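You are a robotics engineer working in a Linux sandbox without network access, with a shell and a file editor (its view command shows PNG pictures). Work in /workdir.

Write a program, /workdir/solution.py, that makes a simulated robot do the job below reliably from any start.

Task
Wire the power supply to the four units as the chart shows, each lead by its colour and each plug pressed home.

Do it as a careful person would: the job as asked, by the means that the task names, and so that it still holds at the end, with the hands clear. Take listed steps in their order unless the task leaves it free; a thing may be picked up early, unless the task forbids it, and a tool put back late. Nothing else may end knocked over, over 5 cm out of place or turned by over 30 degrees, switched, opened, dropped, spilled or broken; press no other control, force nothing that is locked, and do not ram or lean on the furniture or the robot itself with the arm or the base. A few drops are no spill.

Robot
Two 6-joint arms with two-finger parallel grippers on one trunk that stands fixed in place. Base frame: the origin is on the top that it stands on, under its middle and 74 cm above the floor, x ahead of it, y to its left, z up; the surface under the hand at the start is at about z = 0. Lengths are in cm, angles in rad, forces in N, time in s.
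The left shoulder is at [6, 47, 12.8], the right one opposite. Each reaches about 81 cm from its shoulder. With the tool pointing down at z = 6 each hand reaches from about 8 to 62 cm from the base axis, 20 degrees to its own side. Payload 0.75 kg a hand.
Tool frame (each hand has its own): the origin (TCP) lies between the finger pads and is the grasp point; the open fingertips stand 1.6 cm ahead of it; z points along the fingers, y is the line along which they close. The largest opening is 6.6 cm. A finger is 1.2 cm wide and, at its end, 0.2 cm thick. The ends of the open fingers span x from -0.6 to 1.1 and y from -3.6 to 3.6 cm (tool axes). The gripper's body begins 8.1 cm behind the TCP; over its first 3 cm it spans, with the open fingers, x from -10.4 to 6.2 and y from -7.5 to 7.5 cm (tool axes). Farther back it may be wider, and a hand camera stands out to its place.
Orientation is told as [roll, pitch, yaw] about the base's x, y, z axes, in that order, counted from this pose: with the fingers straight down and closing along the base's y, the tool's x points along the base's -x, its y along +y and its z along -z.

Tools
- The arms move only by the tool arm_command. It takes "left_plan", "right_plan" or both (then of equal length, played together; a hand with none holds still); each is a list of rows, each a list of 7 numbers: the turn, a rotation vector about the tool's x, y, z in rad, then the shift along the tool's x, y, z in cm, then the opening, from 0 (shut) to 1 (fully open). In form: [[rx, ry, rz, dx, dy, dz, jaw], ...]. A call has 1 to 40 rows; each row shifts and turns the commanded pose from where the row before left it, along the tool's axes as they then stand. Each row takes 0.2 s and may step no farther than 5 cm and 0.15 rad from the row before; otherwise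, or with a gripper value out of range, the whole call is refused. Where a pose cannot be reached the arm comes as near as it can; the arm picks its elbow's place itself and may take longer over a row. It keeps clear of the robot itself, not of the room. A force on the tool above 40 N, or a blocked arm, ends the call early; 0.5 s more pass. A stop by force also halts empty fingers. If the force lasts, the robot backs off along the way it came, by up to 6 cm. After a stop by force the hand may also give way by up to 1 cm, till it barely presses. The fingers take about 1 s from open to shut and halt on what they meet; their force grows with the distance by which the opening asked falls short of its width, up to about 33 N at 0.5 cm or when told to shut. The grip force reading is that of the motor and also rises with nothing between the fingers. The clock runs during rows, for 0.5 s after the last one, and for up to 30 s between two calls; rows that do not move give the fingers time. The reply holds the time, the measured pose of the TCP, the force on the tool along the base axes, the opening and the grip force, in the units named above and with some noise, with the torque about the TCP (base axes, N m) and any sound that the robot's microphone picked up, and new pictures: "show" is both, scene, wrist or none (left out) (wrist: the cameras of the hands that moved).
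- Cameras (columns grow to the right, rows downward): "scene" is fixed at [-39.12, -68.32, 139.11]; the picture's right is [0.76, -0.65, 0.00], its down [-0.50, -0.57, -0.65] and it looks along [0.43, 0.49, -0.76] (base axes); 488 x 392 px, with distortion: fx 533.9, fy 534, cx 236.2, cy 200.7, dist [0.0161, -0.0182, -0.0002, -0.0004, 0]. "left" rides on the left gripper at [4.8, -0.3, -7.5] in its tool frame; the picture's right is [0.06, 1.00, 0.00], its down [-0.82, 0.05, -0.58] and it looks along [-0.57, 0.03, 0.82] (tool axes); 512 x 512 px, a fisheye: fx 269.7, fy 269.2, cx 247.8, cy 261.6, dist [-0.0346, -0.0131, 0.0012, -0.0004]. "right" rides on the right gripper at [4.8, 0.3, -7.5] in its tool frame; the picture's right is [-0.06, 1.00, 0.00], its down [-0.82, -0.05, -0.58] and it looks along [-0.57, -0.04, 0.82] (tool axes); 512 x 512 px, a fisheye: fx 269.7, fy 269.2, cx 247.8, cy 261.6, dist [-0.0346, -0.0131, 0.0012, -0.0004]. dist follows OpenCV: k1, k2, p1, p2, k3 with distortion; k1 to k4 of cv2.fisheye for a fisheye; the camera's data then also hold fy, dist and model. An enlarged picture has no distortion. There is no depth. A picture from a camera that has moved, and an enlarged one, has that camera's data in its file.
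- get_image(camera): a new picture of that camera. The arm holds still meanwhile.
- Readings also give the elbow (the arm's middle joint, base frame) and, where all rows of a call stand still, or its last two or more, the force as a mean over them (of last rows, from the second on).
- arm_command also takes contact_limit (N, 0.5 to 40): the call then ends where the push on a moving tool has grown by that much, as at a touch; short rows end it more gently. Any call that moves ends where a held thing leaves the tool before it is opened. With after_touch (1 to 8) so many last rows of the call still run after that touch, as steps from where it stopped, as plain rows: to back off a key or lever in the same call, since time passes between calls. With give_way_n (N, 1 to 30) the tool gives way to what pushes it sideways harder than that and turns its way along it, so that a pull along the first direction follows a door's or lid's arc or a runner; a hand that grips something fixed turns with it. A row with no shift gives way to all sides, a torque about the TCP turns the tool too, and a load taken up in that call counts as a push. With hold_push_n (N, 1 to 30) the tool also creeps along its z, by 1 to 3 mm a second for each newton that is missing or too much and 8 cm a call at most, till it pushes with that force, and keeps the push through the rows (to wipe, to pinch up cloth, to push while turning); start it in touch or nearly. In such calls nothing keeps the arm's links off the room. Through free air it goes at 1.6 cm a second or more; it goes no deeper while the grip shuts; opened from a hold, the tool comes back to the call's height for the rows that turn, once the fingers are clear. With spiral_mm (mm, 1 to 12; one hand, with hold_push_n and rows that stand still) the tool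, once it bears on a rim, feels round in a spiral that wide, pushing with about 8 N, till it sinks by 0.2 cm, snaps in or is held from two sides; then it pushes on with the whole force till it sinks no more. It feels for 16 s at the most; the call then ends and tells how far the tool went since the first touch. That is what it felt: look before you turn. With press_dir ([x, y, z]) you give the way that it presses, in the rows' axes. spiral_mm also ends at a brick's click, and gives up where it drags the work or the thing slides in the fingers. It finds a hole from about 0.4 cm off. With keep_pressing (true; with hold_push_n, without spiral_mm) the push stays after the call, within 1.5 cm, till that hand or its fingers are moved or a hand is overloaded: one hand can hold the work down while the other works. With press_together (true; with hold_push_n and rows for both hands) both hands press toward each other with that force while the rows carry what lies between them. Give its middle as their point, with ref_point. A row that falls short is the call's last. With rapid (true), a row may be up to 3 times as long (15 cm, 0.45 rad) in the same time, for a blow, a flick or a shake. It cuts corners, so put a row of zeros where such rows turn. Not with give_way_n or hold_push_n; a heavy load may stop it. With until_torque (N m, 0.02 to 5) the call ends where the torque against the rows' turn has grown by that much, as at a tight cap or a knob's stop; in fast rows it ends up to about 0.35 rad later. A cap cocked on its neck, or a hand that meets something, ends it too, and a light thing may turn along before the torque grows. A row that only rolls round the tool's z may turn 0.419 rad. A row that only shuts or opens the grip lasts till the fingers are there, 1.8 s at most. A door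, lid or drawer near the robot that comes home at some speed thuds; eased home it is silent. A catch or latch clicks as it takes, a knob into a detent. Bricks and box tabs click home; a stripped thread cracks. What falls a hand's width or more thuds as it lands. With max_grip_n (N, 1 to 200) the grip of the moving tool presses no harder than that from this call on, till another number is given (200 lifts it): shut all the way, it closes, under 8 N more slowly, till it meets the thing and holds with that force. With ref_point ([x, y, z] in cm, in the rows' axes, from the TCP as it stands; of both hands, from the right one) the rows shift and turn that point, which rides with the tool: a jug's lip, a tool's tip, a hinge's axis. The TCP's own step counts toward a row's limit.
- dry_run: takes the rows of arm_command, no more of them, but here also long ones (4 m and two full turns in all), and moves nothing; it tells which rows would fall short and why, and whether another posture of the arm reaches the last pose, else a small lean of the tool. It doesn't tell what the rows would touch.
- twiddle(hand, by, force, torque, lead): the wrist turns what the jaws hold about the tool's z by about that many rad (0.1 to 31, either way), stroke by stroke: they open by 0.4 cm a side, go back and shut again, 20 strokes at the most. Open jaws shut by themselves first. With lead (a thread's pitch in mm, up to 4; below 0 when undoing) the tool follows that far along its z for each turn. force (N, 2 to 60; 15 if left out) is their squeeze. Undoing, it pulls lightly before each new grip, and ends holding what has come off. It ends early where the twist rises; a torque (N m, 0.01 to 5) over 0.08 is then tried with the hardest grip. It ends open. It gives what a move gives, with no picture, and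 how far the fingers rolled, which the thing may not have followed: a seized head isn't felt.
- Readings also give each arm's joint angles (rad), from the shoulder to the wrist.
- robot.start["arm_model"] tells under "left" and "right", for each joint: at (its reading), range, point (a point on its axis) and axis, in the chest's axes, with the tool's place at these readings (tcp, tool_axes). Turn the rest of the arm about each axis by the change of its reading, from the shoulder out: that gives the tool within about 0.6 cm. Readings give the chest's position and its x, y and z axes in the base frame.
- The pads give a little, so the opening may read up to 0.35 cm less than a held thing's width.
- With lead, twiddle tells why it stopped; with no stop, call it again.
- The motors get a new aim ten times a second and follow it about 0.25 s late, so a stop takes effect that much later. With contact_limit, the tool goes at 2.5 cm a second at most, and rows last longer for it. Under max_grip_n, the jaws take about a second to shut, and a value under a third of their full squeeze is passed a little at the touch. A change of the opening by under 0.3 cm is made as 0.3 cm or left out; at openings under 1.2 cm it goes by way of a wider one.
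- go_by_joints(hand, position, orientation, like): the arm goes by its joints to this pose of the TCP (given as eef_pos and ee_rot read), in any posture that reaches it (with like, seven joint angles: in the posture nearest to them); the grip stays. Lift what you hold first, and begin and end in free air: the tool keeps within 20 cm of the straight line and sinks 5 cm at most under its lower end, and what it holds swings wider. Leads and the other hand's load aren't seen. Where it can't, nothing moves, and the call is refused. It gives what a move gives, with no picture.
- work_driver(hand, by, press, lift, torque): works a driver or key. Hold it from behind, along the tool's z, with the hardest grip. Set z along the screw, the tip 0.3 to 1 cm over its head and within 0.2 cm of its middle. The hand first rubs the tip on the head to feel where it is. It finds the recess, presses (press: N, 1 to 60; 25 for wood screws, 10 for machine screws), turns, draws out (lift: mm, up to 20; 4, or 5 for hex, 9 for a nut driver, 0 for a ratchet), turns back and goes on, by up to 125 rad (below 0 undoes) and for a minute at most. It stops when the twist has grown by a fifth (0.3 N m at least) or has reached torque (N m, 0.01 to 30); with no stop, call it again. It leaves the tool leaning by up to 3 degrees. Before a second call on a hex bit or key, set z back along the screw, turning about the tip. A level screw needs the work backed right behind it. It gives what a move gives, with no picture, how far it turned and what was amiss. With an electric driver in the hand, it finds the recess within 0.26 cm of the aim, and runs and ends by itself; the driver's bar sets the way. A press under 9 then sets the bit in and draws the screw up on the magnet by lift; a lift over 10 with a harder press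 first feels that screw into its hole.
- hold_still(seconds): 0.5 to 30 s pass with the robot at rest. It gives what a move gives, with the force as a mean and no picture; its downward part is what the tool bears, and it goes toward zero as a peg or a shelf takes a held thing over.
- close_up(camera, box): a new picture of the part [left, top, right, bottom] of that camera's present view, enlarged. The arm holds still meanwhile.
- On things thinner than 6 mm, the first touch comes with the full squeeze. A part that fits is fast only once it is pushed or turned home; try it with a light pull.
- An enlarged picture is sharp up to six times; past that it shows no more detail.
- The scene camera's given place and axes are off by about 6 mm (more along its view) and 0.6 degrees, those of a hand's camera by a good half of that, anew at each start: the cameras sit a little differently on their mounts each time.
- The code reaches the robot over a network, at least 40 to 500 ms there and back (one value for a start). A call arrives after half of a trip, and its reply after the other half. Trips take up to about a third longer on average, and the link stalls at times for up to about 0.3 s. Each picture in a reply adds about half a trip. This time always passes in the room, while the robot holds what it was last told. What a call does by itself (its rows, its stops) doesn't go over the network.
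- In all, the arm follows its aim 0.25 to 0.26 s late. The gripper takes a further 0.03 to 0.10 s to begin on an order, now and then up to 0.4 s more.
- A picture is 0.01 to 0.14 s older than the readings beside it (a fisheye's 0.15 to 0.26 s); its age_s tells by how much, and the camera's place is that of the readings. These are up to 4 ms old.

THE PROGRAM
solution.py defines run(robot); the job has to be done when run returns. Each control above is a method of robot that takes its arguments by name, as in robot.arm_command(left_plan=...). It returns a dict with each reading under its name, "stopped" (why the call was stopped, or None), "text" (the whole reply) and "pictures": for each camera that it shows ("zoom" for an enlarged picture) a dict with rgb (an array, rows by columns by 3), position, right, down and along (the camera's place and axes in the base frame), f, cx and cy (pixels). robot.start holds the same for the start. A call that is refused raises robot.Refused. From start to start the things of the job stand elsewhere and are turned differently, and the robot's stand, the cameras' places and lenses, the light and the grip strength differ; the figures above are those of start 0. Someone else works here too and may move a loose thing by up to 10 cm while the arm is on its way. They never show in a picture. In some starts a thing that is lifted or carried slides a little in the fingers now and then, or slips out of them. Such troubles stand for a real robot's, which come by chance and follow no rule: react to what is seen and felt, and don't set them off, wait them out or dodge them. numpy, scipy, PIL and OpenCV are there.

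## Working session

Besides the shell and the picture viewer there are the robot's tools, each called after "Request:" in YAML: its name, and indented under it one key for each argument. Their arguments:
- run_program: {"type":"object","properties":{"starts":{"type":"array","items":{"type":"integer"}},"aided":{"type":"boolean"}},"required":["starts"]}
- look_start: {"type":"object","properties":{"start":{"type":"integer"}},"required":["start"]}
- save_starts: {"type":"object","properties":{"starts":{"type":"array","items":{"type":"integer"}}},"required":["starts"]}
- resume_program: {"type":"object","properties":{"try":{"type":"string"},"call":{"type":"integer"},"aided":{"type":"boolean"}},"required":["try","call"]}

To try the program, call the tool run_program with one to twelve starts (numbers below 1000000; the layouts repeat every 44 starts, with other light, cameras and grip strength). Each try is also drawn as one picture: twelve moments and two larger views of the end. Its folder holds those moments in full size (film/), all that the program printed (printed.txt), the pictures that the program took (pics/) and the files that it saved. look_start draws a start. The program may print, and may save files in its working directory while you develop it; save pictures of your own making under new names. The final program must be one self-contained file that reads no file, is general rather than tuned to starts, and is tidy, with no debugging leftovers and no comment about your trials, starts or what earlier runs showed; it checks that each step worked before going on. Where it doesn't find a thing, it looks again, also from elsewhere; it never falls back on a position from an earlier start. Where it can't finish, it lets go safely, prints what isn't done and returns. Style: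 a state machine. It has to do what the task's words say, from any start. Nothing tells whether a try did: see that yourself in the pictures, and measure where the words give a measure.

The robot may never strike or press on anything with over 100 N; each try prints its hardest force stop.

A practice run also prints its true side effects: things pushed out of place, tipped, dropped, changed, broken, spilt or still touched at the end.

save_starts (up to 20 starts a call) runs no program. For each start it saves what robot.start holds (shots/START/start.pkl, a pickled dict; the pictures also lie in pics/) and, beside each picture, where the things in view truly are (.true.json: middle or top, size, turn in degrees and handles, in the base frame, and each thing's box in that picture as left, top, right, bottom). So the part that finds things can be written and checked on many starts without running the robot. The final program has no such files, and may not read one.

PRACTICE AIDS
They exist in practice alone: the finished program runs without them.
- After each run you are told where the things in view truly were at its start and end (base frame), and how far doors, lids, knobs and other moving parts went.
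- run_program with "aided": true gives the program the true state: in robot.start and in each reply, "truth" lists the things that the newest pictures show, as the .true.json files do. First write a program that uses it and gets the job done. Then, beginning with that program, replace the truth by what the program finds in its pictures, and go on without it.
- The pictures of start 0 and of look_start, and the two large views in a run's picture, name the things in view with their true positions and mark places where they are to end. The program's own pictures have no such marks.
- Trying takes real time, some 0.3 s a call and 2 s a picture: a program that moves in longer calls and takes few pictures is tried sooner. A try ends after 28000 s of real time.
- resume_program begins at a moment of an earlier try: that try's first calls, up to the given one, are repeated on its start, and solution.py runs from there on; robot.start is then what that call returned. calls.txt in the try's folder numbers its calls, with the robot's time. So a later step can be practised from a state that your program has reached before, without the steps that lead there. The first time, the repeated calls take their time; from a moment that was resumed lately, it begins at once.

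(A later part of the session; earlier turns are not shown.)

```bash
cd /workdir && cat src/60_room.py src/65_planner.py src/70_arm.py src/75_cell.py
```

```text
# ---------------------------------------------------------------- what the hand must keep clear of

# Balls that fill the hand: x, y, z in tool axes and radius. A finger's y counts from its pad.
FINGER_BALLS = np.array([(x, y, z, r) for xs, y, z, r in (
    ((-0.3, 0.45), 0.05, 1.3, 0.3), ((-0.45, 0.6), 0.2, 0.45, 0.45), ((-0.7, 0.7), 0.35, -0.6, 0.65),
    ((-1.0, 0.9), 0.65, -2.0, 0.9), ((-1.4, 1.2), 1.3, -3.9, 1.25), ((-0.7, 0.6), 1.6, -6.0, 1.4)) for x in xs])
HAND_BALLS = np.array([(x, y, -8.25, 1.35) for x in (-2.2, 1.4) for y in np.linspace(-6.3, 6.3, 7)]
                      + [(x, y, z, 1.9) for x, z in ((-9.0, -11.3), (-7.0, -12.6), (-9.2, -13.0)) for y in (-0.8, 0.8)]
                      + [(4.9, 0, -8.0, 1.45), (3.3, 0, -9.2, 1.1), (-4.5, 0, -11.0, 1.6)]
                      + [(0, 0, -11.5, 3.3), (0, 0, -15.5, 3.3), (0, 0, -20.0, 4.0)])
FOREARM_RADIUS = 4.0
CORD_LENGTH = 27.0


def hand_balls(opening, held=None):
    balls = [(FINGER_BALLS + [0, opening / 2, 0, 0]) * [1, side, 1, 1] for side in (1, -1)] + [HAND_BALLS]
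    if held is not None:
        balls.append(np.c_[held.at(np.array([-1.8, -0.7, 0.7, 2.0])), [0.4, 0.65, 0.65, 0.3]])
    return np.vstack(balls)


def beyond(excess):
    """Distance to a solid, from how far a point lies beyond each of its faces."""
    return norm(np.maximum(excess, 0), axis=-1) + np.minimum(excess.max(axis=-1), 0)


def cord_between(first, second):
    """The likely run of a cord from one plug to the other."""
    t = np.linspace(0, 1, 19)[:, None]
    a, b = first.at(RELIEF_END), second.at(RELIEF_END)
    for swell in np.arange(2.0, 20.0):
        run = (1 - t) ** 2 * (a * (1 + 2 * t) - 3 * t * swell * first.axis) \
            + t ** 2 * (b * (3 - 2 * t) - 3 * (1 - t) * swell * second.axis)
        if norm(np.diff(run, axis=0), axis=1).sum() > CORD_LENGTH:
            break
    return np.maximum(run, [-np.inf, -np.inf, CORD_RADIUS])


class Room:
    """The machine base, the chart, the robot's own stands and the leads, as far as they are known."""

    def __init__(self, calibration):
        self.calibration, self.chart = calibration, None
        self.seated = {}
        self.loose = {colour: [] for colour in HUES}
        self.stands = [(0.0, 0.0, 5.7, 10.5), (-1.0, 0.0, 3.2, 40.0)]
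        for kinematics in calibration.kinematics.values():
            self.stands += [(*kinematics.shoulder[:2], 11.0, 1.2), (*kinematics.shoulder[:2], 7.5, 17.0)]

    def socket(self, number):
        return self.calibration.base()(SOCKETS[number])

    def home(self, number):
        """A plug as it sits when it is pressed home in that socket."""
        return Plug(self.socket(number) + (PIN_TIP - HOME_DEPTH) * UP, -UP)

    def plugs(self, colour):
        return [self.home(number) for number, own in self.seated.items() if own == colour] + self.loose[colour]

    def cords(self, colours=HUES):
        pairs = [self.plugs(colour) for colour in colours]
        return [cord_between(*pair) for pair in pairs if len(pair) == 2]

    def to_base(self, points):
        local = self.calibration.base().local(points)[..., None, :]
        return beyond(np.maximum(BLOCKS[:, 0] - local, local - BLOCKS[:, 1])).min(axis=-1)

    def to_chart(self, points):
        if self.chart is None:
            return np.full(np.shape(points)[:-1], np.inf)
        x, y, z = np.moveaxis(self.chart.local(points), -1, 0)
        face = np.maximum(z * np.cos(CHART_LEAN) - (y - CHART_FRONT) * np.sin(CHART_LEAN), z - CHART_HEIGHT)
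        return beyond(np.stack([np.abs(x) - CHART_HALF_WIDTH, face], axis=-1))

    def distance(self, points, but=None):
        """From the points to the nearest hard thing other than the table and the plug at the place but."""
        points = np.asarray(points, float)
        nearest = np.minimum(self.to_base(points), self.to_chart(points))
        for x, y, radius, height in self.stands:
            excess = np.stack([norm(points[..., :2] - [x, y], axis=-1) - radius, points[..., 2] - height], axis=-1)
            nearest = np.minimum(nearest, beyond(excess))
        for plug in itertools.chain(*map(self.plugs, HUES)):
            if but is None or norm(plug.centre - but) > 1.1:
                along = np.clip((points - plug.centre) @ plug.axis, -1.7, 1.3)
                nearest = np.minimum(nearest, norm(points - plug.at(along), axis=-1) - BODY_RADIUS)
        return nearest


# ---------------------------------------------------------------- planning for one arm

# A grasp's angle lies between the fingers and the plug's pin, which then points to the camera's side.
SEATING_ANGLES = rad([28, 36, 44, 52, 58, 64])
CARRYING_ANGLES = rad([40, 52, 70, 90, 105, -70, -90, -105])
FINGERTIP, PINCH_OPENING, APPROACH = 1.6, 2.6, 7.0
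TETHER = 20.0
Grasp = namedtuple("Grasp", "cost pose angle")


def stacked(poses):
    return np.array([pose.R for pose in poses]), np.array([pose.p for pose in poses])


def grasp_pose(plug, closing, angle):
    """The tool round the plug, closing about along the given line, as deep as the table lets the fingers go."""
    y = unit(closing - (closing @ plug.axis) * plug.axis)
    if abs(plug.axis[2]) < 0.6 and abs(y[2]) < 0.2:
        level = unit(np.cross(UP, plug.axis))
        y = level * np.sign(level @ y)
    z = np.cos(angle) * plug.axis + np.sin(angle) * np.cross(plug.axis, y)
    R = np.column_stack([np.cross(y, z), y, z])
    middle = plug.at(-0.15)
    lowest = middle[2] + min(-0.6 * R[2, 0], 0.8 * R[2, 0]) - abs(y[2]) * PINCH_OPENING / 2
    depth = np.clip((lowest + 0.1) / max(-z[2], 0.1), 0.0, 0.55)
    return Pose(R, middle - (FINGERTIP - depth) * z)


def seating_pose(held, plug, turned):
    """The tool's pose, near the axes turned, that puts the held plug (tool frame) where plug is."""
    R = turn_onto(turned @ held.axis, plug.axis) @ turned
    return Pose(R, plug.centre - R @ held.centre)


class Planner:
    """Rates tool poses and ways between them for one arm; the lower a cost the better, inf is impossible."""

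    def __init__(self, room, kinematics):
        self.room, self.kinematics = room, kinematics

    def strain(self, R, p):
        q, _, _, spare = self.kinematics.solve(R, p)
        to_limit = np.minimum(q - self.kinematics.low, self.kinematics.high - q).min(axis=-1)
        slack = np.stack([(spare - 1.2) / 6, (to_limit - 0.08) / 0.3, (q[..., 4] - 0.2) / 0.4])
        return np.where(slack.min(axis=0) > 0, np.sum(np.clip(1 - slack, 0, 1) ** 2, axis=0), np.inf)

    def _balls(self, R, p, opening, held):
        balls = hand_balls(opening, held)
        _, elbow, wrist, _ = self.kinematics.solve(R, p)
        forearm = wrist[:, None] + np.array([0.2, 0.4, 0.6, 0.8])[:, None] * (elbow - wrist)[:, None]
        centres = np.concatenate([p[:, None] + np.einsum("nij,bj->nbi", R, balls[:, :3]), forearm], axis=1)
        return centres, np.r_[balls[:, 3], [FOREARM_RADIUS] * 4]

    def clearance(self, R, p, opening, held=None, but=None):
        """How far the hand stays from hard things; the fingers' ends alone may reach the table."""
        centres, radii = self._balls(R, p, opening, held)
        above = centres[..., 2] + np.where(radii < 1.0, 1.0, 0.0)
        return (np.minimum(self.room.distance(centres, but), above) - radii).min(axis=1)

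    def brushing(self, R, p, opening, cords):
        """Roughly how many cm of the cords the hand would push aside."""
        raised = np.concatenate([cord[cord[:, 2] > 1.5] for cord in cords] + [np.zeros((0, 3))])
        if not len(raised):
            return np.zeros(len(p))
        centres, radii = self._balls(R, p, opening, None)
        gaps = (cdist(centres.reshape(-1, 3), raised).reshape(len(p), -1, len(raised)) - radii[:, None]).min(axis=1)
        return np.clip(1 - gaps / 2, 0, 1.5).sum(axis=1)

    def cost(self, poses, opening=PINCH_OPENING, cords=(), but=None, room=0.25):
        R, p = poses if isinstance(poses, tuple) else stacked(poses)
        total = self.strain(R, p)
        able = np.isfinite(total)
        if able.any():
            spare = self.clearance(R[able], p[able], opening, but=but) - room
            total[able] += np.where(spare > 0, 1 / (0.3 + np.clip(spare, 0, 3)), np.inf) \
                + 0.15 * self.brushing(R[able], p[able], opening, cords)
        return total

    def grasp_costs(self, poses, but=None):
        R, p = stacked(poses)
        cords = self.room.cords()
        return self.cost((R, p), cords=cords, but=but) + 0.3 * sum(
            self.cost((R, p + shift), cords=cords, but=but) for shift in (-APPROACH * R[..., 2], 5 * UP))

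    def grasps(self, plug, angles):
        """The best grasp of the plug at each of the angles that has one."""
        level, other = across(plug.axis)
        closings = [np.cos(a) * level + np.sin(a) * other for a in np.arange(24) * np.pi / 12]
        found = []
        for angle in angles:
            poses = [grasp_pose(plug, closing, angle) for closing in closings]
            R, p = stacked(poses)
            depth = FINGERTIP - np.sum((plug.centre - p) * R[..., 2], axis=1)
            lowest = p[:, 2] + FINGERTIP * R[:, 2, 2] - np.abs(R[:, 2, 1]) * PINCH_OPENING / 2
            usable = (lowest > -0.2) & (depth > -0.1) & (R[:, 2, 2] < -0.35)
            costs = np.where(usable, self.grasp_costs(poses, plug.centre) + 2 * np.abs(R[:, 2, 1]), np.inf)
            if np.isfinite(costs.min()):
                found.append(Grasp(costs.min(), poses[costs.argmin()], angle))
        return found

    def seatings(self, number, held, partner=None):
        """Costs and tool poses, all round the socket, with the held plug pressed home."""
        home = self.room.home(number)
        poses = [seating_pose(held, home, turn(UP * yaw) @ turn_onto(held.axis, -UP))
                 for yaw in np.arange(36) * np.pi / 18]
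        R, p = stacked(poses)
        cords = self.room.cords() + ([] if partner is None else [cord_between(home, self.room.home(partner))])
        costs = self.cost((R, p), cords=cords, but=home.centre) + 0.3 * sum(
            self.cost((R, p + shift), cords=cords, but=home.centre) for shift in (7.5 * UP, 2 * UP - 4 * R[..., 2]))
        return costs, poses

    def _leg(self, start, end, style):
        """Tool poses from start to end: straight, by the joints, or straight but turned as by the joints."""
        q0, q1 = (self.kinematics.solve(pose.R, pose.p)[0] for pose in (start, end))
        offset = start.offset_to(end)
        count = int(max(norm(offset[:3]) / 3, norm(offset[3:]) / 0.13,
                        0 if style == "straight" else np.abs(q1 - q0).max() / 0.13)) + 1
        shares = np.arange(1, count + 1) / count
        if style == "straight":
            return [start.nudged(offset * share) for share in shares]
        swung = [self.kinematics.forward(q0 + (q1 - q0) * share)[0] for share in shares[:-1]] + [end]
        if style == "joints":
            return swung
        return [Pose(pose.R, start.p + offset[:3] * share) for pose, share in zip(swung, shares)]

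    def route(self, start, goal, opening, held=None, anchor=None, heights=(0, 13, 18, 24, 30, 36)):
        """Tool poses from start to goal, crossing at one of the heights; None if there is no way."""
        def raised(pose, height):
            return pose.shifted(UP * max(0.0, height - pose.p[2]))

        ends = self.clearance(*stacked([start, goal]), opening, held)
        cords, best, least = self.room.cords(), None, np.inf
        for height, style, early in itertools.product(heights, ("straight", "turned", "joints"), (False, True)):
            first, last = raised(start, height), raised(goal, height)
            if early:
                if height < start.p[2] + 8:
                    continue
                first, clear = Pose(goal.R, first.p), start.shifted(5 * UP)
                poses = self._leg(start, clear, "straight") + self._leg(clear, first, style) \
                    + self._leg(first, last, "straight")
            else:
                poses = self._leg(start, first, "straight") + self._leg(first, last, style)
            poses = [start] + poses + self._leg(last, goal, "straight")
            R, p = stacked(poses)
            q, _, _, spare = self.kinematics.solve(R, p)
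            if (spare[1:].min() < 0.8 or q[1:, 4].min() < 0.12 or np.abs(np.diff(q, axis=0)).max() > 0.45
                    or np.any(q[1:] < self.kinematics.low + 0.05) or np.any(q[1:] > self.kinematics.high - 0.05)):
                continue
            needed = np.minimum(2.0, np.minimum(ends[0] + 0.15 * norm(p - start.p, axis=1),
                                                ends[1] + 0.15 * norm(p - goal.p, axis=1)) - 0.4)
            gaps = self.clearance(R, p, opening, held)
            if np.any(gaps < needed):
                continue
            cost = 0.1 * len(poses) + np.clip(4 - gaps, 0, 4).sum() * 0.1 \
                + 0.25 * self.brushing(R, p, opening, cords).sum()
            if anchor is not None:
                stretch = norm(p + R @ held.at(RELIEF_END) - anchor, axis=1)
                if stretch.max() > max(TETHER + 3, stretch[0] + 0.5):
                    continue
                cost += np.clip(stretch - TETHER + 1, 0, None).sum()
            if cost < least:
                best, least = poses[1:], cost
        return best

    def viewpoints(self, start, target, distance, mount, taken=()):
        """Tool poses that show target from that far, unlike the sight lines taken; the handiest first."""
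        sight = np.array([-np.sin(rad(18)), 0.0, np.cos(rad(18))])
        R = np.array([tool_axes(yaw, pitch) for yaw in np.arange(12) * np.pi / 6 for pitch in rad([42, 20, 0, -20])])
        eyes = target - distance * R @ sight
        p = eyes - R @ mount.p
        now = self.kinematics.solve(start.R, start.p)[0]
        costs = self.cost((R, p), FULL_OPENING, self.room.cords() * 4, room=2.0) \
            + 0.4 * np.abs(self.kinematics.solve(R, p)[0] - now).max(axis=1) + 0.02 * norm(p - start.p, axis=1) \
            + 3 * np.array([behind_blocks(self.room.calibration.base(), eye, target) for eye in eyes])
        for line in taken:
            costs += 6 * np.clip(1 - angle_between(target - eyes, line) / rad(35), 0, 1)
        return [Pose(R[k], p[k]) for k in np.argsort(costs) if np.isfinite(costs[k])]


# ---------------------------------------------------------------- moving an arm

FULL_OPENING = 6.6


class Setback(Exception):
    """A step did not come off as planned."""


def reading_of(reply, side):
    R = Rotation.from_euler("xyz", reply[side + "_ee_rot"]).as_matrix() @ FINGERS_DOWN
    return Pose(R, reply[side + "_eef_pos"])


def row_between(start, end, jaw):
    step = start.inverse() @ end
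    return [float(value) for value in (*rotvec_of(step.R), *step.p, jaw)]


class Arm:
    """Moves one arm to true poses. aim is the commanded pose, which the soft joints trail."""

    def __init__(self, cell, side):
        self.cell, self.side = cell, side
        self.kinematics = cell.calibration.kinematics[side]
        self.planner = Planner(cell.room, self.kinematics)
        self.aim, self.aim_is_sure = self.reading(), True
        self.jaw = min(1.0, self.opening() / FULL_OPENING)
        self.held = None

    def reading(self):
        return reading_of(self.cell.reply, self.side)

    def joints(self):
        return np.array(self.cell.reply[self.side + "_joint angles"])[JOINTS]

    def opening(self):
        return self.cell.reply[self.side + "_opening"]

    def push(self):
        """The upward force on the tool, friction included."""
        return self.cell.reply[self.side + "_contact_force"][2]

    def tool(self):
        return self.cell.calibration.tool(self.side, self.reading(), self.joints())

    def plug(self):
        return self.held.moved(self.tool())

    def _aim_for(self, pose):
        q = self.kinematics.solve(pose.R, pose.p)[0] - self.cell.calibration.offsets(self.side)
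        return self.kinematics.forward(q)[0]

    def _command(self, rows, **options):
        self.cell.reply = self.cell.robot.arm_command(**{self.side + "_plan": rows}, **options)
        self.jaw = rows[-1][6]
        if self.cell.reply["stopped"] or "out of reach" in self.cell.reply["text"]:
            self.aim, self.aim_is_sure = self.reading(), False
            raise Setback(f"the {self.side} arm was stopped")

    def _follow(self, aims, opening=None, stride=4.0, rest=0):
        """Commands the aims in turn, in rows of at most stride that ease in and out."""
        jaw = self.jaw if opening is None else opening / FULL_OPENING
        aims = [self.aim] + aims
        offsets = np.array([a.offset_to(b) for a, b in zip(aims, aims[1:])])
        lengths = np.maximum(norm(offsets[:, :3], axis=1) / stride, norm(offsets[:, 3:], axis=1) / 0.14) + 1e-6
        marks = np.r_[0, np.cumsum(lengths)]
        pace = np.ones(int(marks[-1]) + 1) if marks[-1] < 2 else np.r_[0.5, np.ones(int(marks[-1])), 0.5]
        steps = [self.aim]
        for mark in np.cumsum(pace) / pace.sum() * marks[-1]:
            k = min(np.searchsorted(marks, mark) - 1, len(lengths) - 1)
            steps.append(aims[k].nudged(offsets[k] * (mark - marks[k]) / lengths[k]))
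        steps += [steps[-1]] * rest
        for first in range(0, len(steps) - 1, 40):
            part = steps[first:first + 41]
            self.aim = part[-1]
            self._command([row_between(a, b, jaw) for a, b in zip(part, part[1:])])

    def nudge(self, shift, spin=(0, 0, 0), opening=None, stride=1.0):
        """Shifts and turns the commanded pose (base axes)."""
        self._follow([self.aim.nudged(np.r_[shift, spin])], opening, stride)

    def steer(self, pose, gain=1.0, stride=1.5):
        """Moves the commanded pose by what the tool still lacks of pose."""
        offset = gain * self.tool().offset_to(pose)
        self.nudge(offset[:3], offset[3:], stride=stride)

    def glide(self, pose, opening=None, stride=3.0, rest=0):
        """Goes straight to pose, without regard to the room."""
        self._follow([self._aim_for(pose)], opening, stride, rest)

    def travel(self, pose, opening=None, stride=4.0, rest=0, **limits):
        """Goes to pose by a free way."""
        self._regain_aim()
        width = self.opening() if opening is None else max(opening, self.opening())
        way = self.planner.route(self.tool(), pose, width, self.held, **limits)
        if way is None:
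            raise Setback(f"the {self.side} arm has no free way")
        self._follow([self._aim_for(step) for step in way], opening, stride, rest)
        if norm(self.tool().p - pose.p) > 4:
            raise Setback(f"the {self.side} arm fell short")

    def grip(self, opening):
        self._command([[0.0] * 6 + [opening / FULL_OPENING]])

    def feel(self, force, width):
        """Presses down with that force, feeling round for the hole in a spiral of that width (mm)."""
        try:
            self._command([[0.0] * 6 + [self.jaw]] * 3, hold_push_n=force, spiral_mm=width,
                          press_dir=(-UP @ self.tool().R).tolist())
        except Setback:
            pass
        self.aim, self.aim_is_sure = self.reading(), False

    def _regain_aim(self):
        """Names the commanded pose outright where a stop has reset it or the wrist has flipped over."""
        read = self.reading()
        q = self.kinematics.solve(read.R, read.p)[0]
        if self.aim_is_sure and np.abs(q - self.joints()).max() < 0.5:
            return
        try:
            self.cell.reply = self.cell.robot.go_by_joints(
                hand=self.side, position=read.p.tolist(), like=np.insert(q, 2, 0.0).tolist(),
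                orientation=Rotation.from_matrix(read.R @ FINGERS_DOWN).as_euler("xyz").tolist())
            self.aim, self.aim_is_sure = read, True
        except self.cell.robot.Refused:
            pass


# ---------------------------------------------------------------- the robot and what it sees

class Cell:
    """The two arms, their cameras, the running calibration and the room."""

    def __init__(self, robot):
        self.robot, self.reply = robot, robot.start
        start = robot.start
        chest = Pose(Rotation.from_matrix(np.array(start["chest axes"]).T).as_matrix(), start["chest position"])
        kinematics = {side: Kinematics(start["arm_model"][side], chest) for side in SIDES}
        mounts = {side: reading_of(start, side).inverse() @ View(start["pictures"][side]).pose for side in SIDES}
        self.calibration = Calibration(kinematics, mounts)
        self.room = Room(self.calibration)
        self.arms = {side: Arm(self, side) for side in SIDES}
        self.finder = BaseFinder()

    def _hand_view(self, arm, picture, light=None):
        mount = self.calibration.mount(arm.side)
        view = View(picture, mount, arm.opening(), light)
        view.pose = arm.tool() @ mount
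        return view

    def picture(self, arm):
        return self._hand_view(arm, self.robot.get_image(camera=arm.side)["pictures"][arm.side])

    def look(self, arm):
        """A new picture from the arm's camera, placed by the base where that shows in it."""
        view = self.picture(arm)
        view.marks = self._sight_base(arm, view)
        if not view.marks and self._marks_due(view) >= 12 and self.seek_base(arm, view, 13.0, 30):
            view.marks = self._sight_base(arm, view)
        return view

    def _marks_due(self, view):
        marks = self.calibration.base()(np.c_[self.finder.marks[:, :2], np.full(len(self.finder.marks), TOP)])
        distance = norm(marks - view.pose.p, axis=1)
        return np.sum(view.shows(marks) & (distance < 36) & (view.pose.p[2] - TOP > 0.3 * distance))

    def _sight_base(self, arm, view):
        """Corrects the calibration and the view's pose by the base's print; returns how many marks agree."""
        calibration, read, q = self.calibration, arm.reading(), arm.joints()
        expected, _, cov = calibration.expect(arm.side, read, q)
        spread = 2 * np.sqrt(np.diag(cov)) + np.r_[[0.2] * 3, rad([0.5] * 3)]
        unsure = spread[3:].max() > rad(2.5)
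        camera, marks, cov = self.finder.locate(view, expected, spread, reach=4.0 if unsure else 1.5,
                                                yaws=rad([-6, -3, 0, 3, 6] if unsure else [0]),
                                                tilts=rad([-3, 0, 3] if unsure else [0]))
        if len(marks) < (7 if unsure else 4):
            return 0
        if not calibration.observe(arm.side, read, q, camera, cov):
            if len(marks) < 8:
                return 0
            calibration.place_base(calibration.base(), 1.5)
            if not calibration.observe(arm.side, read, q, camera, cov):
                return 0
        view.pose = calibration.base() @ camera
        return len(marks)

    def seek_base(self, arm, view, reach, swing):
        """Searches the view for the base within reach and swing (degrees) of where it was thought to be."""
        prior = self.calibration.base().inverse() @ view.pose
        camera, marks, _ = self.finder.locate(view, prior, np.r_[[2.0] * 3, rad([4] * 3)], reach, enough=12,
                                              yaws=rad(np.arange(-swing, swing + 1, 3)), tilts=rad([-3, 0, 3]))
        if len(marks) < 10:
            return False
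        base = view.pose @ camera.inverse()
        self.calibration.place_base(Pose(base.R, base(UP * TOP)), 3.0)
        return True

    def close_up(self, arm, view, point, radius):
        """An enlarged picture of what lies within radius of point; the arm has not moved since view."""
        half = np.clip(view.focal[0] * radius / norm(point - view.pose.p), 42, 110)
        middle = np.clip(view.pixels(point), half, view.size - 1 - half)
        box = [int(value) for value in (*(middle - half), *(middle + half))]
        zoom = self._hand_view(arm, self.robot.close_up(camera=arm.side, box=box)["pictures"]["zoom"], view.light)
        zoom.pose, zoom.marks = view.pose, view.marks
        return zoom

    def visit(self, arm, target, distance, taken=()):
        """Looks at target from a handy place whose line of sight differs from those taken; None if there is none."""
        poses = arm.planner.viewpoints(arm.tool(), target, distance, self.calibration.mount(arm.side), taken)
        for pose in poses[:4]:
            if arm.planner.route(arm.tool(), pose, FULL_OPENING) is not None:
                arm.travel(pose, FULL_OPENING)
                return self.look(arm)
        return None
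```

```bash
cd /workdir && cat dev/load.py dev/hook.py dev/common.py dev/e7.py dev/e8.py dev/e9.py dev/e10.py dev/e11.py truth.py; python - <<'E'
import json,glob
d=json.load(open('shots/15/pics/000_scene.true.json'))
print(json.dumps(d)[:3500])
E
```

```text
import glob,pickle,sys,json,time
sys.path.insert(0,'/workdir')
exec(compile(''.join(open(f).read() for f in sorted(glob.glob('/workdir/src/*.py'))),'/workdir/tmp/all.py','exec'))
open('/workdir/tmp/all.py','w').write(''.join(open(f).read() for f in sorted(glob.glob('/workdir/src/*.py'))))
from mont import mont
np.set_printoptions(precision=2,suppress=True,linewidth=170)
def read_pose(r,h): return Pose(Rotation.from_euler('xyz',r[h+'_ee_rot']).as_matrix()@FINGERS_DOWN,r[h+'_eef_pos'])
def truth(rep,name): return [t for t in rep.get('truth',[]) if t['name']==name]
def base_pose(t): return Pose(turn(UP*rad(t['yaw'])),[*t['centre'][:2],0])
def load_run(f):
    d=pickle.load(open(f'/workdir/runs/{f}/log.pkl','rb'))
    def unpack(r):
        r=dict(r); r['pictures']={c:dict(p,rgb=cv2.imdecode(p['rgb'],1) if p['rgb'].ndim<3 else p['rgb']) for c,p in r.get('pictures',{}).items()}; return r
    if isinstance(d,tuple): return unpack(d[0]),[(n,kw,unpack(r)) for n,kw,r in d[1]]
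    return unpack(d[0][1]),[(t,{},unpack(r)) for t,r in d[1:]]
class Fake:
    def __init__(s,start): s.start=start
def draw_plug(view,plug,im=None,colour=None):
    im=view.rgb[...,::-1].copy() if im is None else im
    if colour: im[np.abs(view.colour_depth(colour))<.5]=(255,0,255)
    pts,tr=plug_outline(plug.centre[None],plug.axis[None],view.pose.p)
    for p,t,s in zip(view.pixels(pts[0]),tr[0],view.shows(pts[0])): cv2.circle(im,tuple(np.round(p*16).astype(int).tolist()),20,(0,255,0) if t and s else (0,0,255),-1,cv2.LINE_AA,4)
    for a in (PIN_TIP,RELIEF_END): cv2.circle(im,tuple(np.round(view.pixels(plug.at(a))*16).astype(int).tolist()),30,(255,255,0),-1,cv2.LINE_AA,4)
    return im
def replay_views(f,cell,side='left',learn=True):
    """views of a logged run: list of (index, view, truth, tool)"""
    first,log=load_run(f); out=[]; a=cell.arms[side]; last=None
    for i,(n,kw,r) in enumerate(log):
        if side+'_eef_pos' in r: cell.reply=r
        for c,p in r['pictures'].items():
            if c==side:
                v=cell._hand_view(a,p); v.marks=cell._sight_base(a,v); last=v
            elif c=='zoom' and kw.get('camera')==side:
                v=View(p,cell.calibration.mount(side),a.opening(),last.light); v.pose=last.pose; v.marks=last.marks
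            else: continue
            out.append((i+1,v,r.get('truth',[]),a.tool()))
    return out


import pickle, time as _time
np.set_printoptions(precision=2, suppress=True, linewidth=170)
LOG = []
def say(*a):
    with open('say.txt', 'a') as f: print(f'[{len(LOG)}]', *a, file=f)
class Logged:
    def __init__(s, robot):
        s._r = robot; s.start = robot.start; s.Refused = robot.Refused; s.truth = robot.start.get('truth', []); s.first = s._pack(robot.start)
    def _pack(s, rep):
        rep = dict(rep)
        rep['pictures'] = {c: dict(p, rgb=cv2.imencode('.png', p['rgb'])[1]) for c, p in rep.get('pictures', {}).items()}
        return rep
    def __getattr__(s, name):
        def call(**kw):
            rep = getattr(s._r, name)(**kw)
            if rep.get('truth'): s.truth = rep['truth']
            LOG.append((name, kw, s._pack(rep)))
            return rep
        return call
    def save(s): pickle.dump((s.first, LOG), open('log.pkl', 'wb'))
    def things(s, name): return [t for t in s.truth if t['name'] == name]
def extra(rep): return [l for l in rep['text'].split('\n') if not l.startswith(('left_', 'right_', 'chest', 't:', 'left joints', 'right joints'))]
def line(arm,pose,jaw=None,**kw):
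    a=arm.tool(); o=a.offset_to(pose); n=int(max(norm(o[:3])/3,norm(o[3:])/.13))+1
    return arm.run([arm.motor_angles(a.nudged(o*k/n)) for k in range(1,n+1)],jaw,**kw)
def resumed(robot,folder):
    first,log=pickle.load(open(f'/workdir/runs/{folder}/log.pkl','rb'))
    first['pictures']={c:dict(p,rgb=cv2.imdecode(p['rgb'],1)) for c,p in first['pictures'].items()}
    now=robot.start; robot.start=first; cell=Cell(robot)
    cell.reply=robot.hold_still(seconds=.5)
    for a in cell.arms.values(): a.aim=a.reading(); a.jaw=min(1,a.opening()/6.6)
    return cell
def run(robot):
    robot=Logged(robot)
    try: exp(robot)
    finally: robot.save()
def run(robot):
    robot=Logged(robot)
    try: exp(robot)
    finally: robot.save()
def line(arm,pose,jaw=None,**kw):
    a=arm.tool(); o=a.offset_to(pose); n=int(max(norm(o[:3])/3,norm(o[3:])/.13))+1
    return arm.run([arm.motor_angles(a.nudged(o*k/n)) for k in range(1,n+1)],jaw,**kw)
def exp(robot):
    cell=Cell(robot); L=cell.arms['left']; cal=cell.calibration
    t=robot.things('machine base')[0]; cal.place_base(Pose(turn(UP*rad(t['yaw'])),[*t['centre'][:2],0]),.3)
    pl=max(robot.things('yellow plug'),key=lambda t:t['centre'][1])
    line(cell.arms['right'],Pose(tool_axes(0),[28,-30,25]))
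    c=cal.base().p
    for p,y,t in (((0,0,20),0,25),((0,3,15),-90,10),((0,3,15),50,0),((-6,3,12),0,-45)):
        line(L,Pose(tool_axes(rad(y),rad(t)),c+p),1); v=cell.look(L); say(v.marks,np.degrees(cal.x[:6]),cal.x[6:9],cal.x[24:],np.sqrt(np.diag(cal.cov))[6:9])
    yaw=rad(pl['yaw']-90); R=tool_axes(yaw,rad(38)); pc=np.array([*pl['centre'][:2],.65]); axis=-np.array([np.cos(yaw),np.sin(yaw),0])
    G=Pose(R,pc-.1*axis-R[:,2]*1.15)
    line(L,G.shifted([0,0,10]),.5); line(L,G.shifted([0,0,1.5]))
    for i in range(4):
        m=L.place(G.shifted([0,0,1])); L.slack+=.8*m; say('settle',1000*m,L.tool().p-G.p-[0,0,1])
    m=L.place(G); say('down',1000*m,L.tool().p-G.p,L.force())
    L.grip(0); say(L.opening(),L.tool().p-G.p); 
    inhand=L.tool().local(pc); inaxis=axis@L.tool().R
    line(L,G.shifted([0,0,10]))
    S=cal.base()(SOCKETS[7])
    R=tool_axes(0,rad(-52)); R=turn_onto(R@inaxis,-UP)@R
    def at(h): return Pose(R,S+[0,0,2.3+h]-R@inhand)
    line(L,Pose(R,[30,28,14])); line(L,at(5)); line(L,at(1)); 
    for i in range(4):
        m=L.place(at(.5)); L.slack+=.8*m; say('settle',1000*m,L.tool().p-at(.5).p)
    def look(tag):
        v=cell.look(L); cell.close_up(L,v,S+[0,0,1],2.2); t=max(robot.things('yellow plug'),key=lambda t:t['centre'][2]); say(tag,v.marks,t['centre'],t['tilt'],'S',S,'pred',L.tool()(inhand),L.force(),L.opening())
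    look('above')
    m=L.place(at(-.5),stride=.3); look('in')
    m=L.place(at(-1.1),stride=.3); look('in')
    m=L.place(at(-.4),stride=.3); L.grip(.45); look('open')
    T=L.tool(); line(L,T.shifted(-T.R[:,2]*2+[0,0,3])); L.rejoin(); say(extra(cell.reply),L.reading().p-L.aim.p)
    R=tool_axes(rad(-90))
    line(L,Pose(R,S+[0,0,9]),.35); line(L,Pose(R,S+[0,0,6.5])); say(L.settle(Pose(R,S+[0,0,6]))); look('over')
    say(robot.dry_run(left_plan=[[0,0,0,0,0,1,1]])['text'])
    L.place(Pose(R,S+[0,0,3.3])); look('around')
    pickle.dump((cal.x,cal.cov,L.aim.R,L.aim.p,L.slack,S),open('state.pkl','wb'))
    L.grip(0); look('grip')
    for f in (15,22,30):
        r=L.command([[0.]*7]*10,hold_push_n=f); say(extra(r),L.force()); look('push')
def exp(robot):
    cell=resumed(robot,'009_start15'); L=cell.arms['left']; cal=cell.calibration; L.jaw=0
    cal.x,cal.cov,_,_,_,S=pickle.load(open('/workdir/runs/009_start15/state.pkl','rb'))
    def look(tag):
        v=cell.look(L); cell.close_up(L,v,S+[0,0,1],2.2); t=max(robot.things('yellow plug'),key=lambda t:t['centre'][2]); say(tag,v.marks,t['centre'],t['tilt'],'S',S,'tool',L.tool().p,L.force(),L.opening()); return t
    down=(-UP@L.tool().R).tolist()
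    r=L.command([[0.]*7]*5,hold_push_n=10,spiral_mm=4,press_dir=down); say(extra(r)); look('spiral')
    L.aim=L.reading()
    r=L.command([[0,0,0,*(-.3*np.array(down)),0]]); L.grip(.45); t=look('open')
    L.aim=L.reading(); T=L.tool(); line(L,T.shifted(-T.R[:,2]*2+[0,0,3])); L.rejoin()
    R=tool_axes(rad(-90))
    line(L,Pose(R,S+[0,0,9]),.45); t=look('over')
    c=np.array(t['centre'])+[.15,0,0]
    say(L.settle(Pose(R,[c[0],c[1],S[2]+6]),tries=3))
    L.place(Pose(R,[c[0],c[1],S[2]+2.9])); look('around')
    L.grip(0); look('grip')
    pickle.dump((cal.x,cal.cov,L.aim.R,L.aim.p,L.slack,S),open('state.pkl','wb'))
    for f in (12,20,30):
        r=L.command([[0.]*7]*8,hold_push_n=f); say(extra(r),L.force()); look('push')
def exp(robot):
    cell=resumed(robot,'009_start15'); L=cell.arms['left']; cal=cell.calibration; L.jaw=0
    cal.x,cal.cov,_,_,_,S=pickle.load(open('/workdir/runs/011_start15/state.pkl','rb'))
    def look(tag):
        robot.get_image(camera='left'); t=max(robot.things('yellow plug'),key=lambda t:t['centre'][2]); say(tag,t['centre'],t['tilt'],'tool',L.tool().p,L.force(),L.opening()); return t
    look('start')
    for i in range(12):
        r=L.command([[0,0,0,0,0,-.25,0]]+[[0.]*7]*3); say(extra(r),r['stopped'],L.tool().p,L.force())
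        if i%2: look('pull')
def exp(robot):
    cell=resumed(robot,'009_start15'); L=cell.arms['left']; cal=cell.calibration; L.jaw=0
    cal.x,cal.cov,_,_,_,S=pickle.load(open('/workdir/runs/011_start15/state.pkl','rb'))
    def look(tag,z=True):
        v=cell.look(L)
        if z: cell.close_up(L,v,S+[0,0,2],2.5)
        t=max(robot.things('yellow plug'),key=lambda t:t['centre'][2]); say(tag,t['centre'],t['tilt'],'tool',L.tool().p,L.force(),L.opening()); return t
    P=L.tool().p.copy()
    L.grip(.35); L.command([[0,0,0,0,0,-3.9,.35]]); L.grip(0); look('relief')
    for i in range(16):
        d=np.r_[(P-L.tool().p)[:2]*.9,-.45 if L.force()[2]<28 else -.25]@L.tool().R
        r=L.command([[0,0,0,*(d/2),0]]*2+[[0.]*7]*3); say(extra(r),r['stopped'],L.force(),L.tool().p,L.opening())
        if r['stopped']: break
        if i%4==3: look('push',False)
    look('more')
def exp(robot):
    cell=resumed(robot,'009_start15'); L=cell.arms['left']; cal=cell.calibration; L.jaw=0
    cal.x,cal.cov,_,_,_,S=pickle.load(open('/workdir/runs/011_start15/state.pkl','rb'))
    first,log=pickle.load(open(f'/workdir/runs/009_start15/log.pkl','rb'))
    scene=View(robot.start['pictures']['scene'])
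    def look(tag):
        m=scene.pixels(L.tool().p*[1,1,.7]); robot.close_up(camera='scene',box=[int(m[0]-55),int(m[1]-55),int(m[0]+55),int(m[1]+55)])
        say(tag,L.tool().p,[(t['centre'],t['yaw'],t['tilt']) for t in robot.things('yellow plug')],[t['centre'] for t in robot.things('yellow lead')])
    G=L.tool(); look('start')
    for y in (4,8,12,16):
        line(L,G.shifted([-y*.6,y*.8,1.5])); look('drag')
    R=tool_axes(rad(0),rad(-52)); P=np.array([28,34,0.])
    line(L,Pose(G.R,P+[0,0,7.5])); look('raised')
    line(L,Pose(R,P+[0,0,7.5])); look('upright')
    line(L,Pose(R,P+[0,0,12])); look('upright')
    line(L,Pose(R,P+[0,0,18])); look('upright')
    line(L,Pose(R,P+[0,0,26])); look('upright')
    line(L,Pose(R,P+[0,0,7.5])); look('down')
    line(L,Pose(R,P+[-8,0,7.5])); look('back')
    line(L,Pose(R,P+[-8,-8,7.5])); look('right')
import json,pickle,glob,numpy as np
def things(s):
    out={}
    for c in ('scene','left','right'):
        for t in json.load(open(f'shots/{s}/pics/000_{c}.true.json'))['things']:
            out[(t['name'],tuple(t['centre']))]=t
    return list(out.values())
if __name__=='__main__':
    import sys
    for s in map(int,sys.argv[1:]):
        T=things(s); st=pickle.load(open(f'shots/{s}/start.pkl','rb'))
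        print(s, 'L',st['left_eef_pos'],'R',st['right_eef_pos'], 'sh',st['arm_model']['left']['point'][1],st['arm_model']['right']['point'][1],st['chest position'])
        print('   ',' | '.join(f"{t['name'].split()[0][:5]} {t['centre']} {t['yaw']}" for t in T if t['name'] in('machine base','wiring chart','probe holder')), [t['name'] for t in T if 'plug' not in t['name'] and 'lead' not in t['name']][4:])
        print('   ',' | '.join(f"{t['name'][0]} {t['centre'][0]},{t['centre'][1]},{t['centre'][2]} {t['yaw']:.0f} {t['tilt']}" for t in T if 'plug' in t['name']))
{"time_s": 0.0, "things": [{"name": "red lead", "centre": [37.4, -15.4, 0.3], "corners": [[30.8, -13.1, 0.7], [40.9, -19.5, 0.2], [42.5, -17.1, 0.2], [33.3, -9.8, 0.7]], "top_z": 0.7, "box": [325, 190, 363, 228]}, {"name": "red plug", "centre": [31.6, -8.4, 0.7], "size": [1.3, 1.3, 4.6], "yaw": 53.0, "tilt": 90, "foot_top_z": [0.0, 1.3], "box": [314, 217, 327, 231]}, {"name": "red plug", "centre": [29.0, -11.8, 0.7], "size": [1.3, 1.3, 4.6], "yaw": 53.0, "tilt": 90, "foot_top_z": [0.0, 1.3], "box": [327, 227, 339, 241]}, {"name": "blue lead", "centre": [46.5, 44.8, 0.3], "corners": [[39.5, 44.6, 0.7], [40.9, 40.6, 0.7], [51.8, 45.0, 0.2], [50.6, 48.0, 0.2]], "top_z": 0.7, "box": [114, 152, 135, 183]}, {"name": "blue plug", "centre": [37.4, 43.8, 0.7], "size": [1.3, 1.3, 4.6], "yaw": 110.0, "tilt": 90, "foot_top_z": [0.0, 1.3], "box": [118, 183, 124, 200]}, {"name": "blue plug", "centre": [38.8, 39.9, 0.7], "size": [1.3, 1.3, 4.6], "yaw": 110.0, "tilt": 90, "foot_top_z": [0.0, 1.3], "box": [133, 179, 140, 196]}, {"name": "yellow lead", "centre": [41.3, 29.2, 0.3], "corners": [[34.4, 28.2, 0.7], [46.1, 26.8, 0.2], [46.6, 29.6, 0.2], [35.1, 32.4, 0.7]], "top_z": 0.7, "box": [162, 161, 190, 206]}, {"name": "yellow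 plug", "centre": [32.9, 32.7, 0.7], "size": [1.3, 1.3, 4.6], "yaw": 81.0, "tilt": 90, "foot_top_z": [0.0, 1.3], "box": [157, 202, 164, 219]}, {"name": "yellow plug", "centre": [32.2, 28.6, 0.7], "size": [1.3, 1.3, 4.6], "yaw": 81.0, "tilt": 90, "foot_top_z": [0.0, 1.3], "box": [172, 205, 180, 222]}, {"name": "green lead", "centre": [27.4, -15.7, 0.3], "corners": [[20.8, -16.9, 0.7], [31.9, -18.7, 0.2], [32.5, -15.0, 0.2], [20.8, -12.8, 0.7]], "top_z": 0.7, "box": [336, 221, 362, 267]}, {"name": "green plug", "centre": [18.6, -12.8, 0.7], "size": [1.3, 1.3, 4.6], "yaw": 90.0, "tilt": 90, "foot_top_z": [0.0, 1.3], "box": [334, 265, 340, 284]}, {"name": "green plug", "centre": [18.6, -16.9, 0.7], "size": [1.3, 1.3, 4.6], "yaw": 90.0, "tilt": 90, "foot_top_z": [0.0, 1.3], "box": [351, 267, 356, 285]}, {"name": "machine base", "centre": [34.9, 10.4, 2.3], "size": [28.4, 19.6, 4.6], "yaw": -95.0, "tilt": 0, "foot_top_z": [0.0, 4.6], "box": [186, 164, 305, 252]}, {"name": "wiring chart", "centre": [59.6, 0.1, 13.3], "size": [42.0, 19.3, 26.5], "yaw": -95.0, "tilt": 0, "foot_top_z": [0.0, 26.5], "box": [209, 40, 393, 158]}, {"name": "new temperature probe", "centre": [29.7, -34.8, 2.8], "size": [1.2, 1.2, 4.7], "yaw": -95.0, "tilt": 0, "foot_top_z": [0.4, 5.1]}, {"name": "probe holder", "centre": [29.7, -34.8, 1.2], "size": [5.4, 5.4, 2.4], "yaw": -95.0, "tilt": 0, "foot_top_z": [0.0, 2.4], "box": [413, 230, 424, 248]}]}
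```

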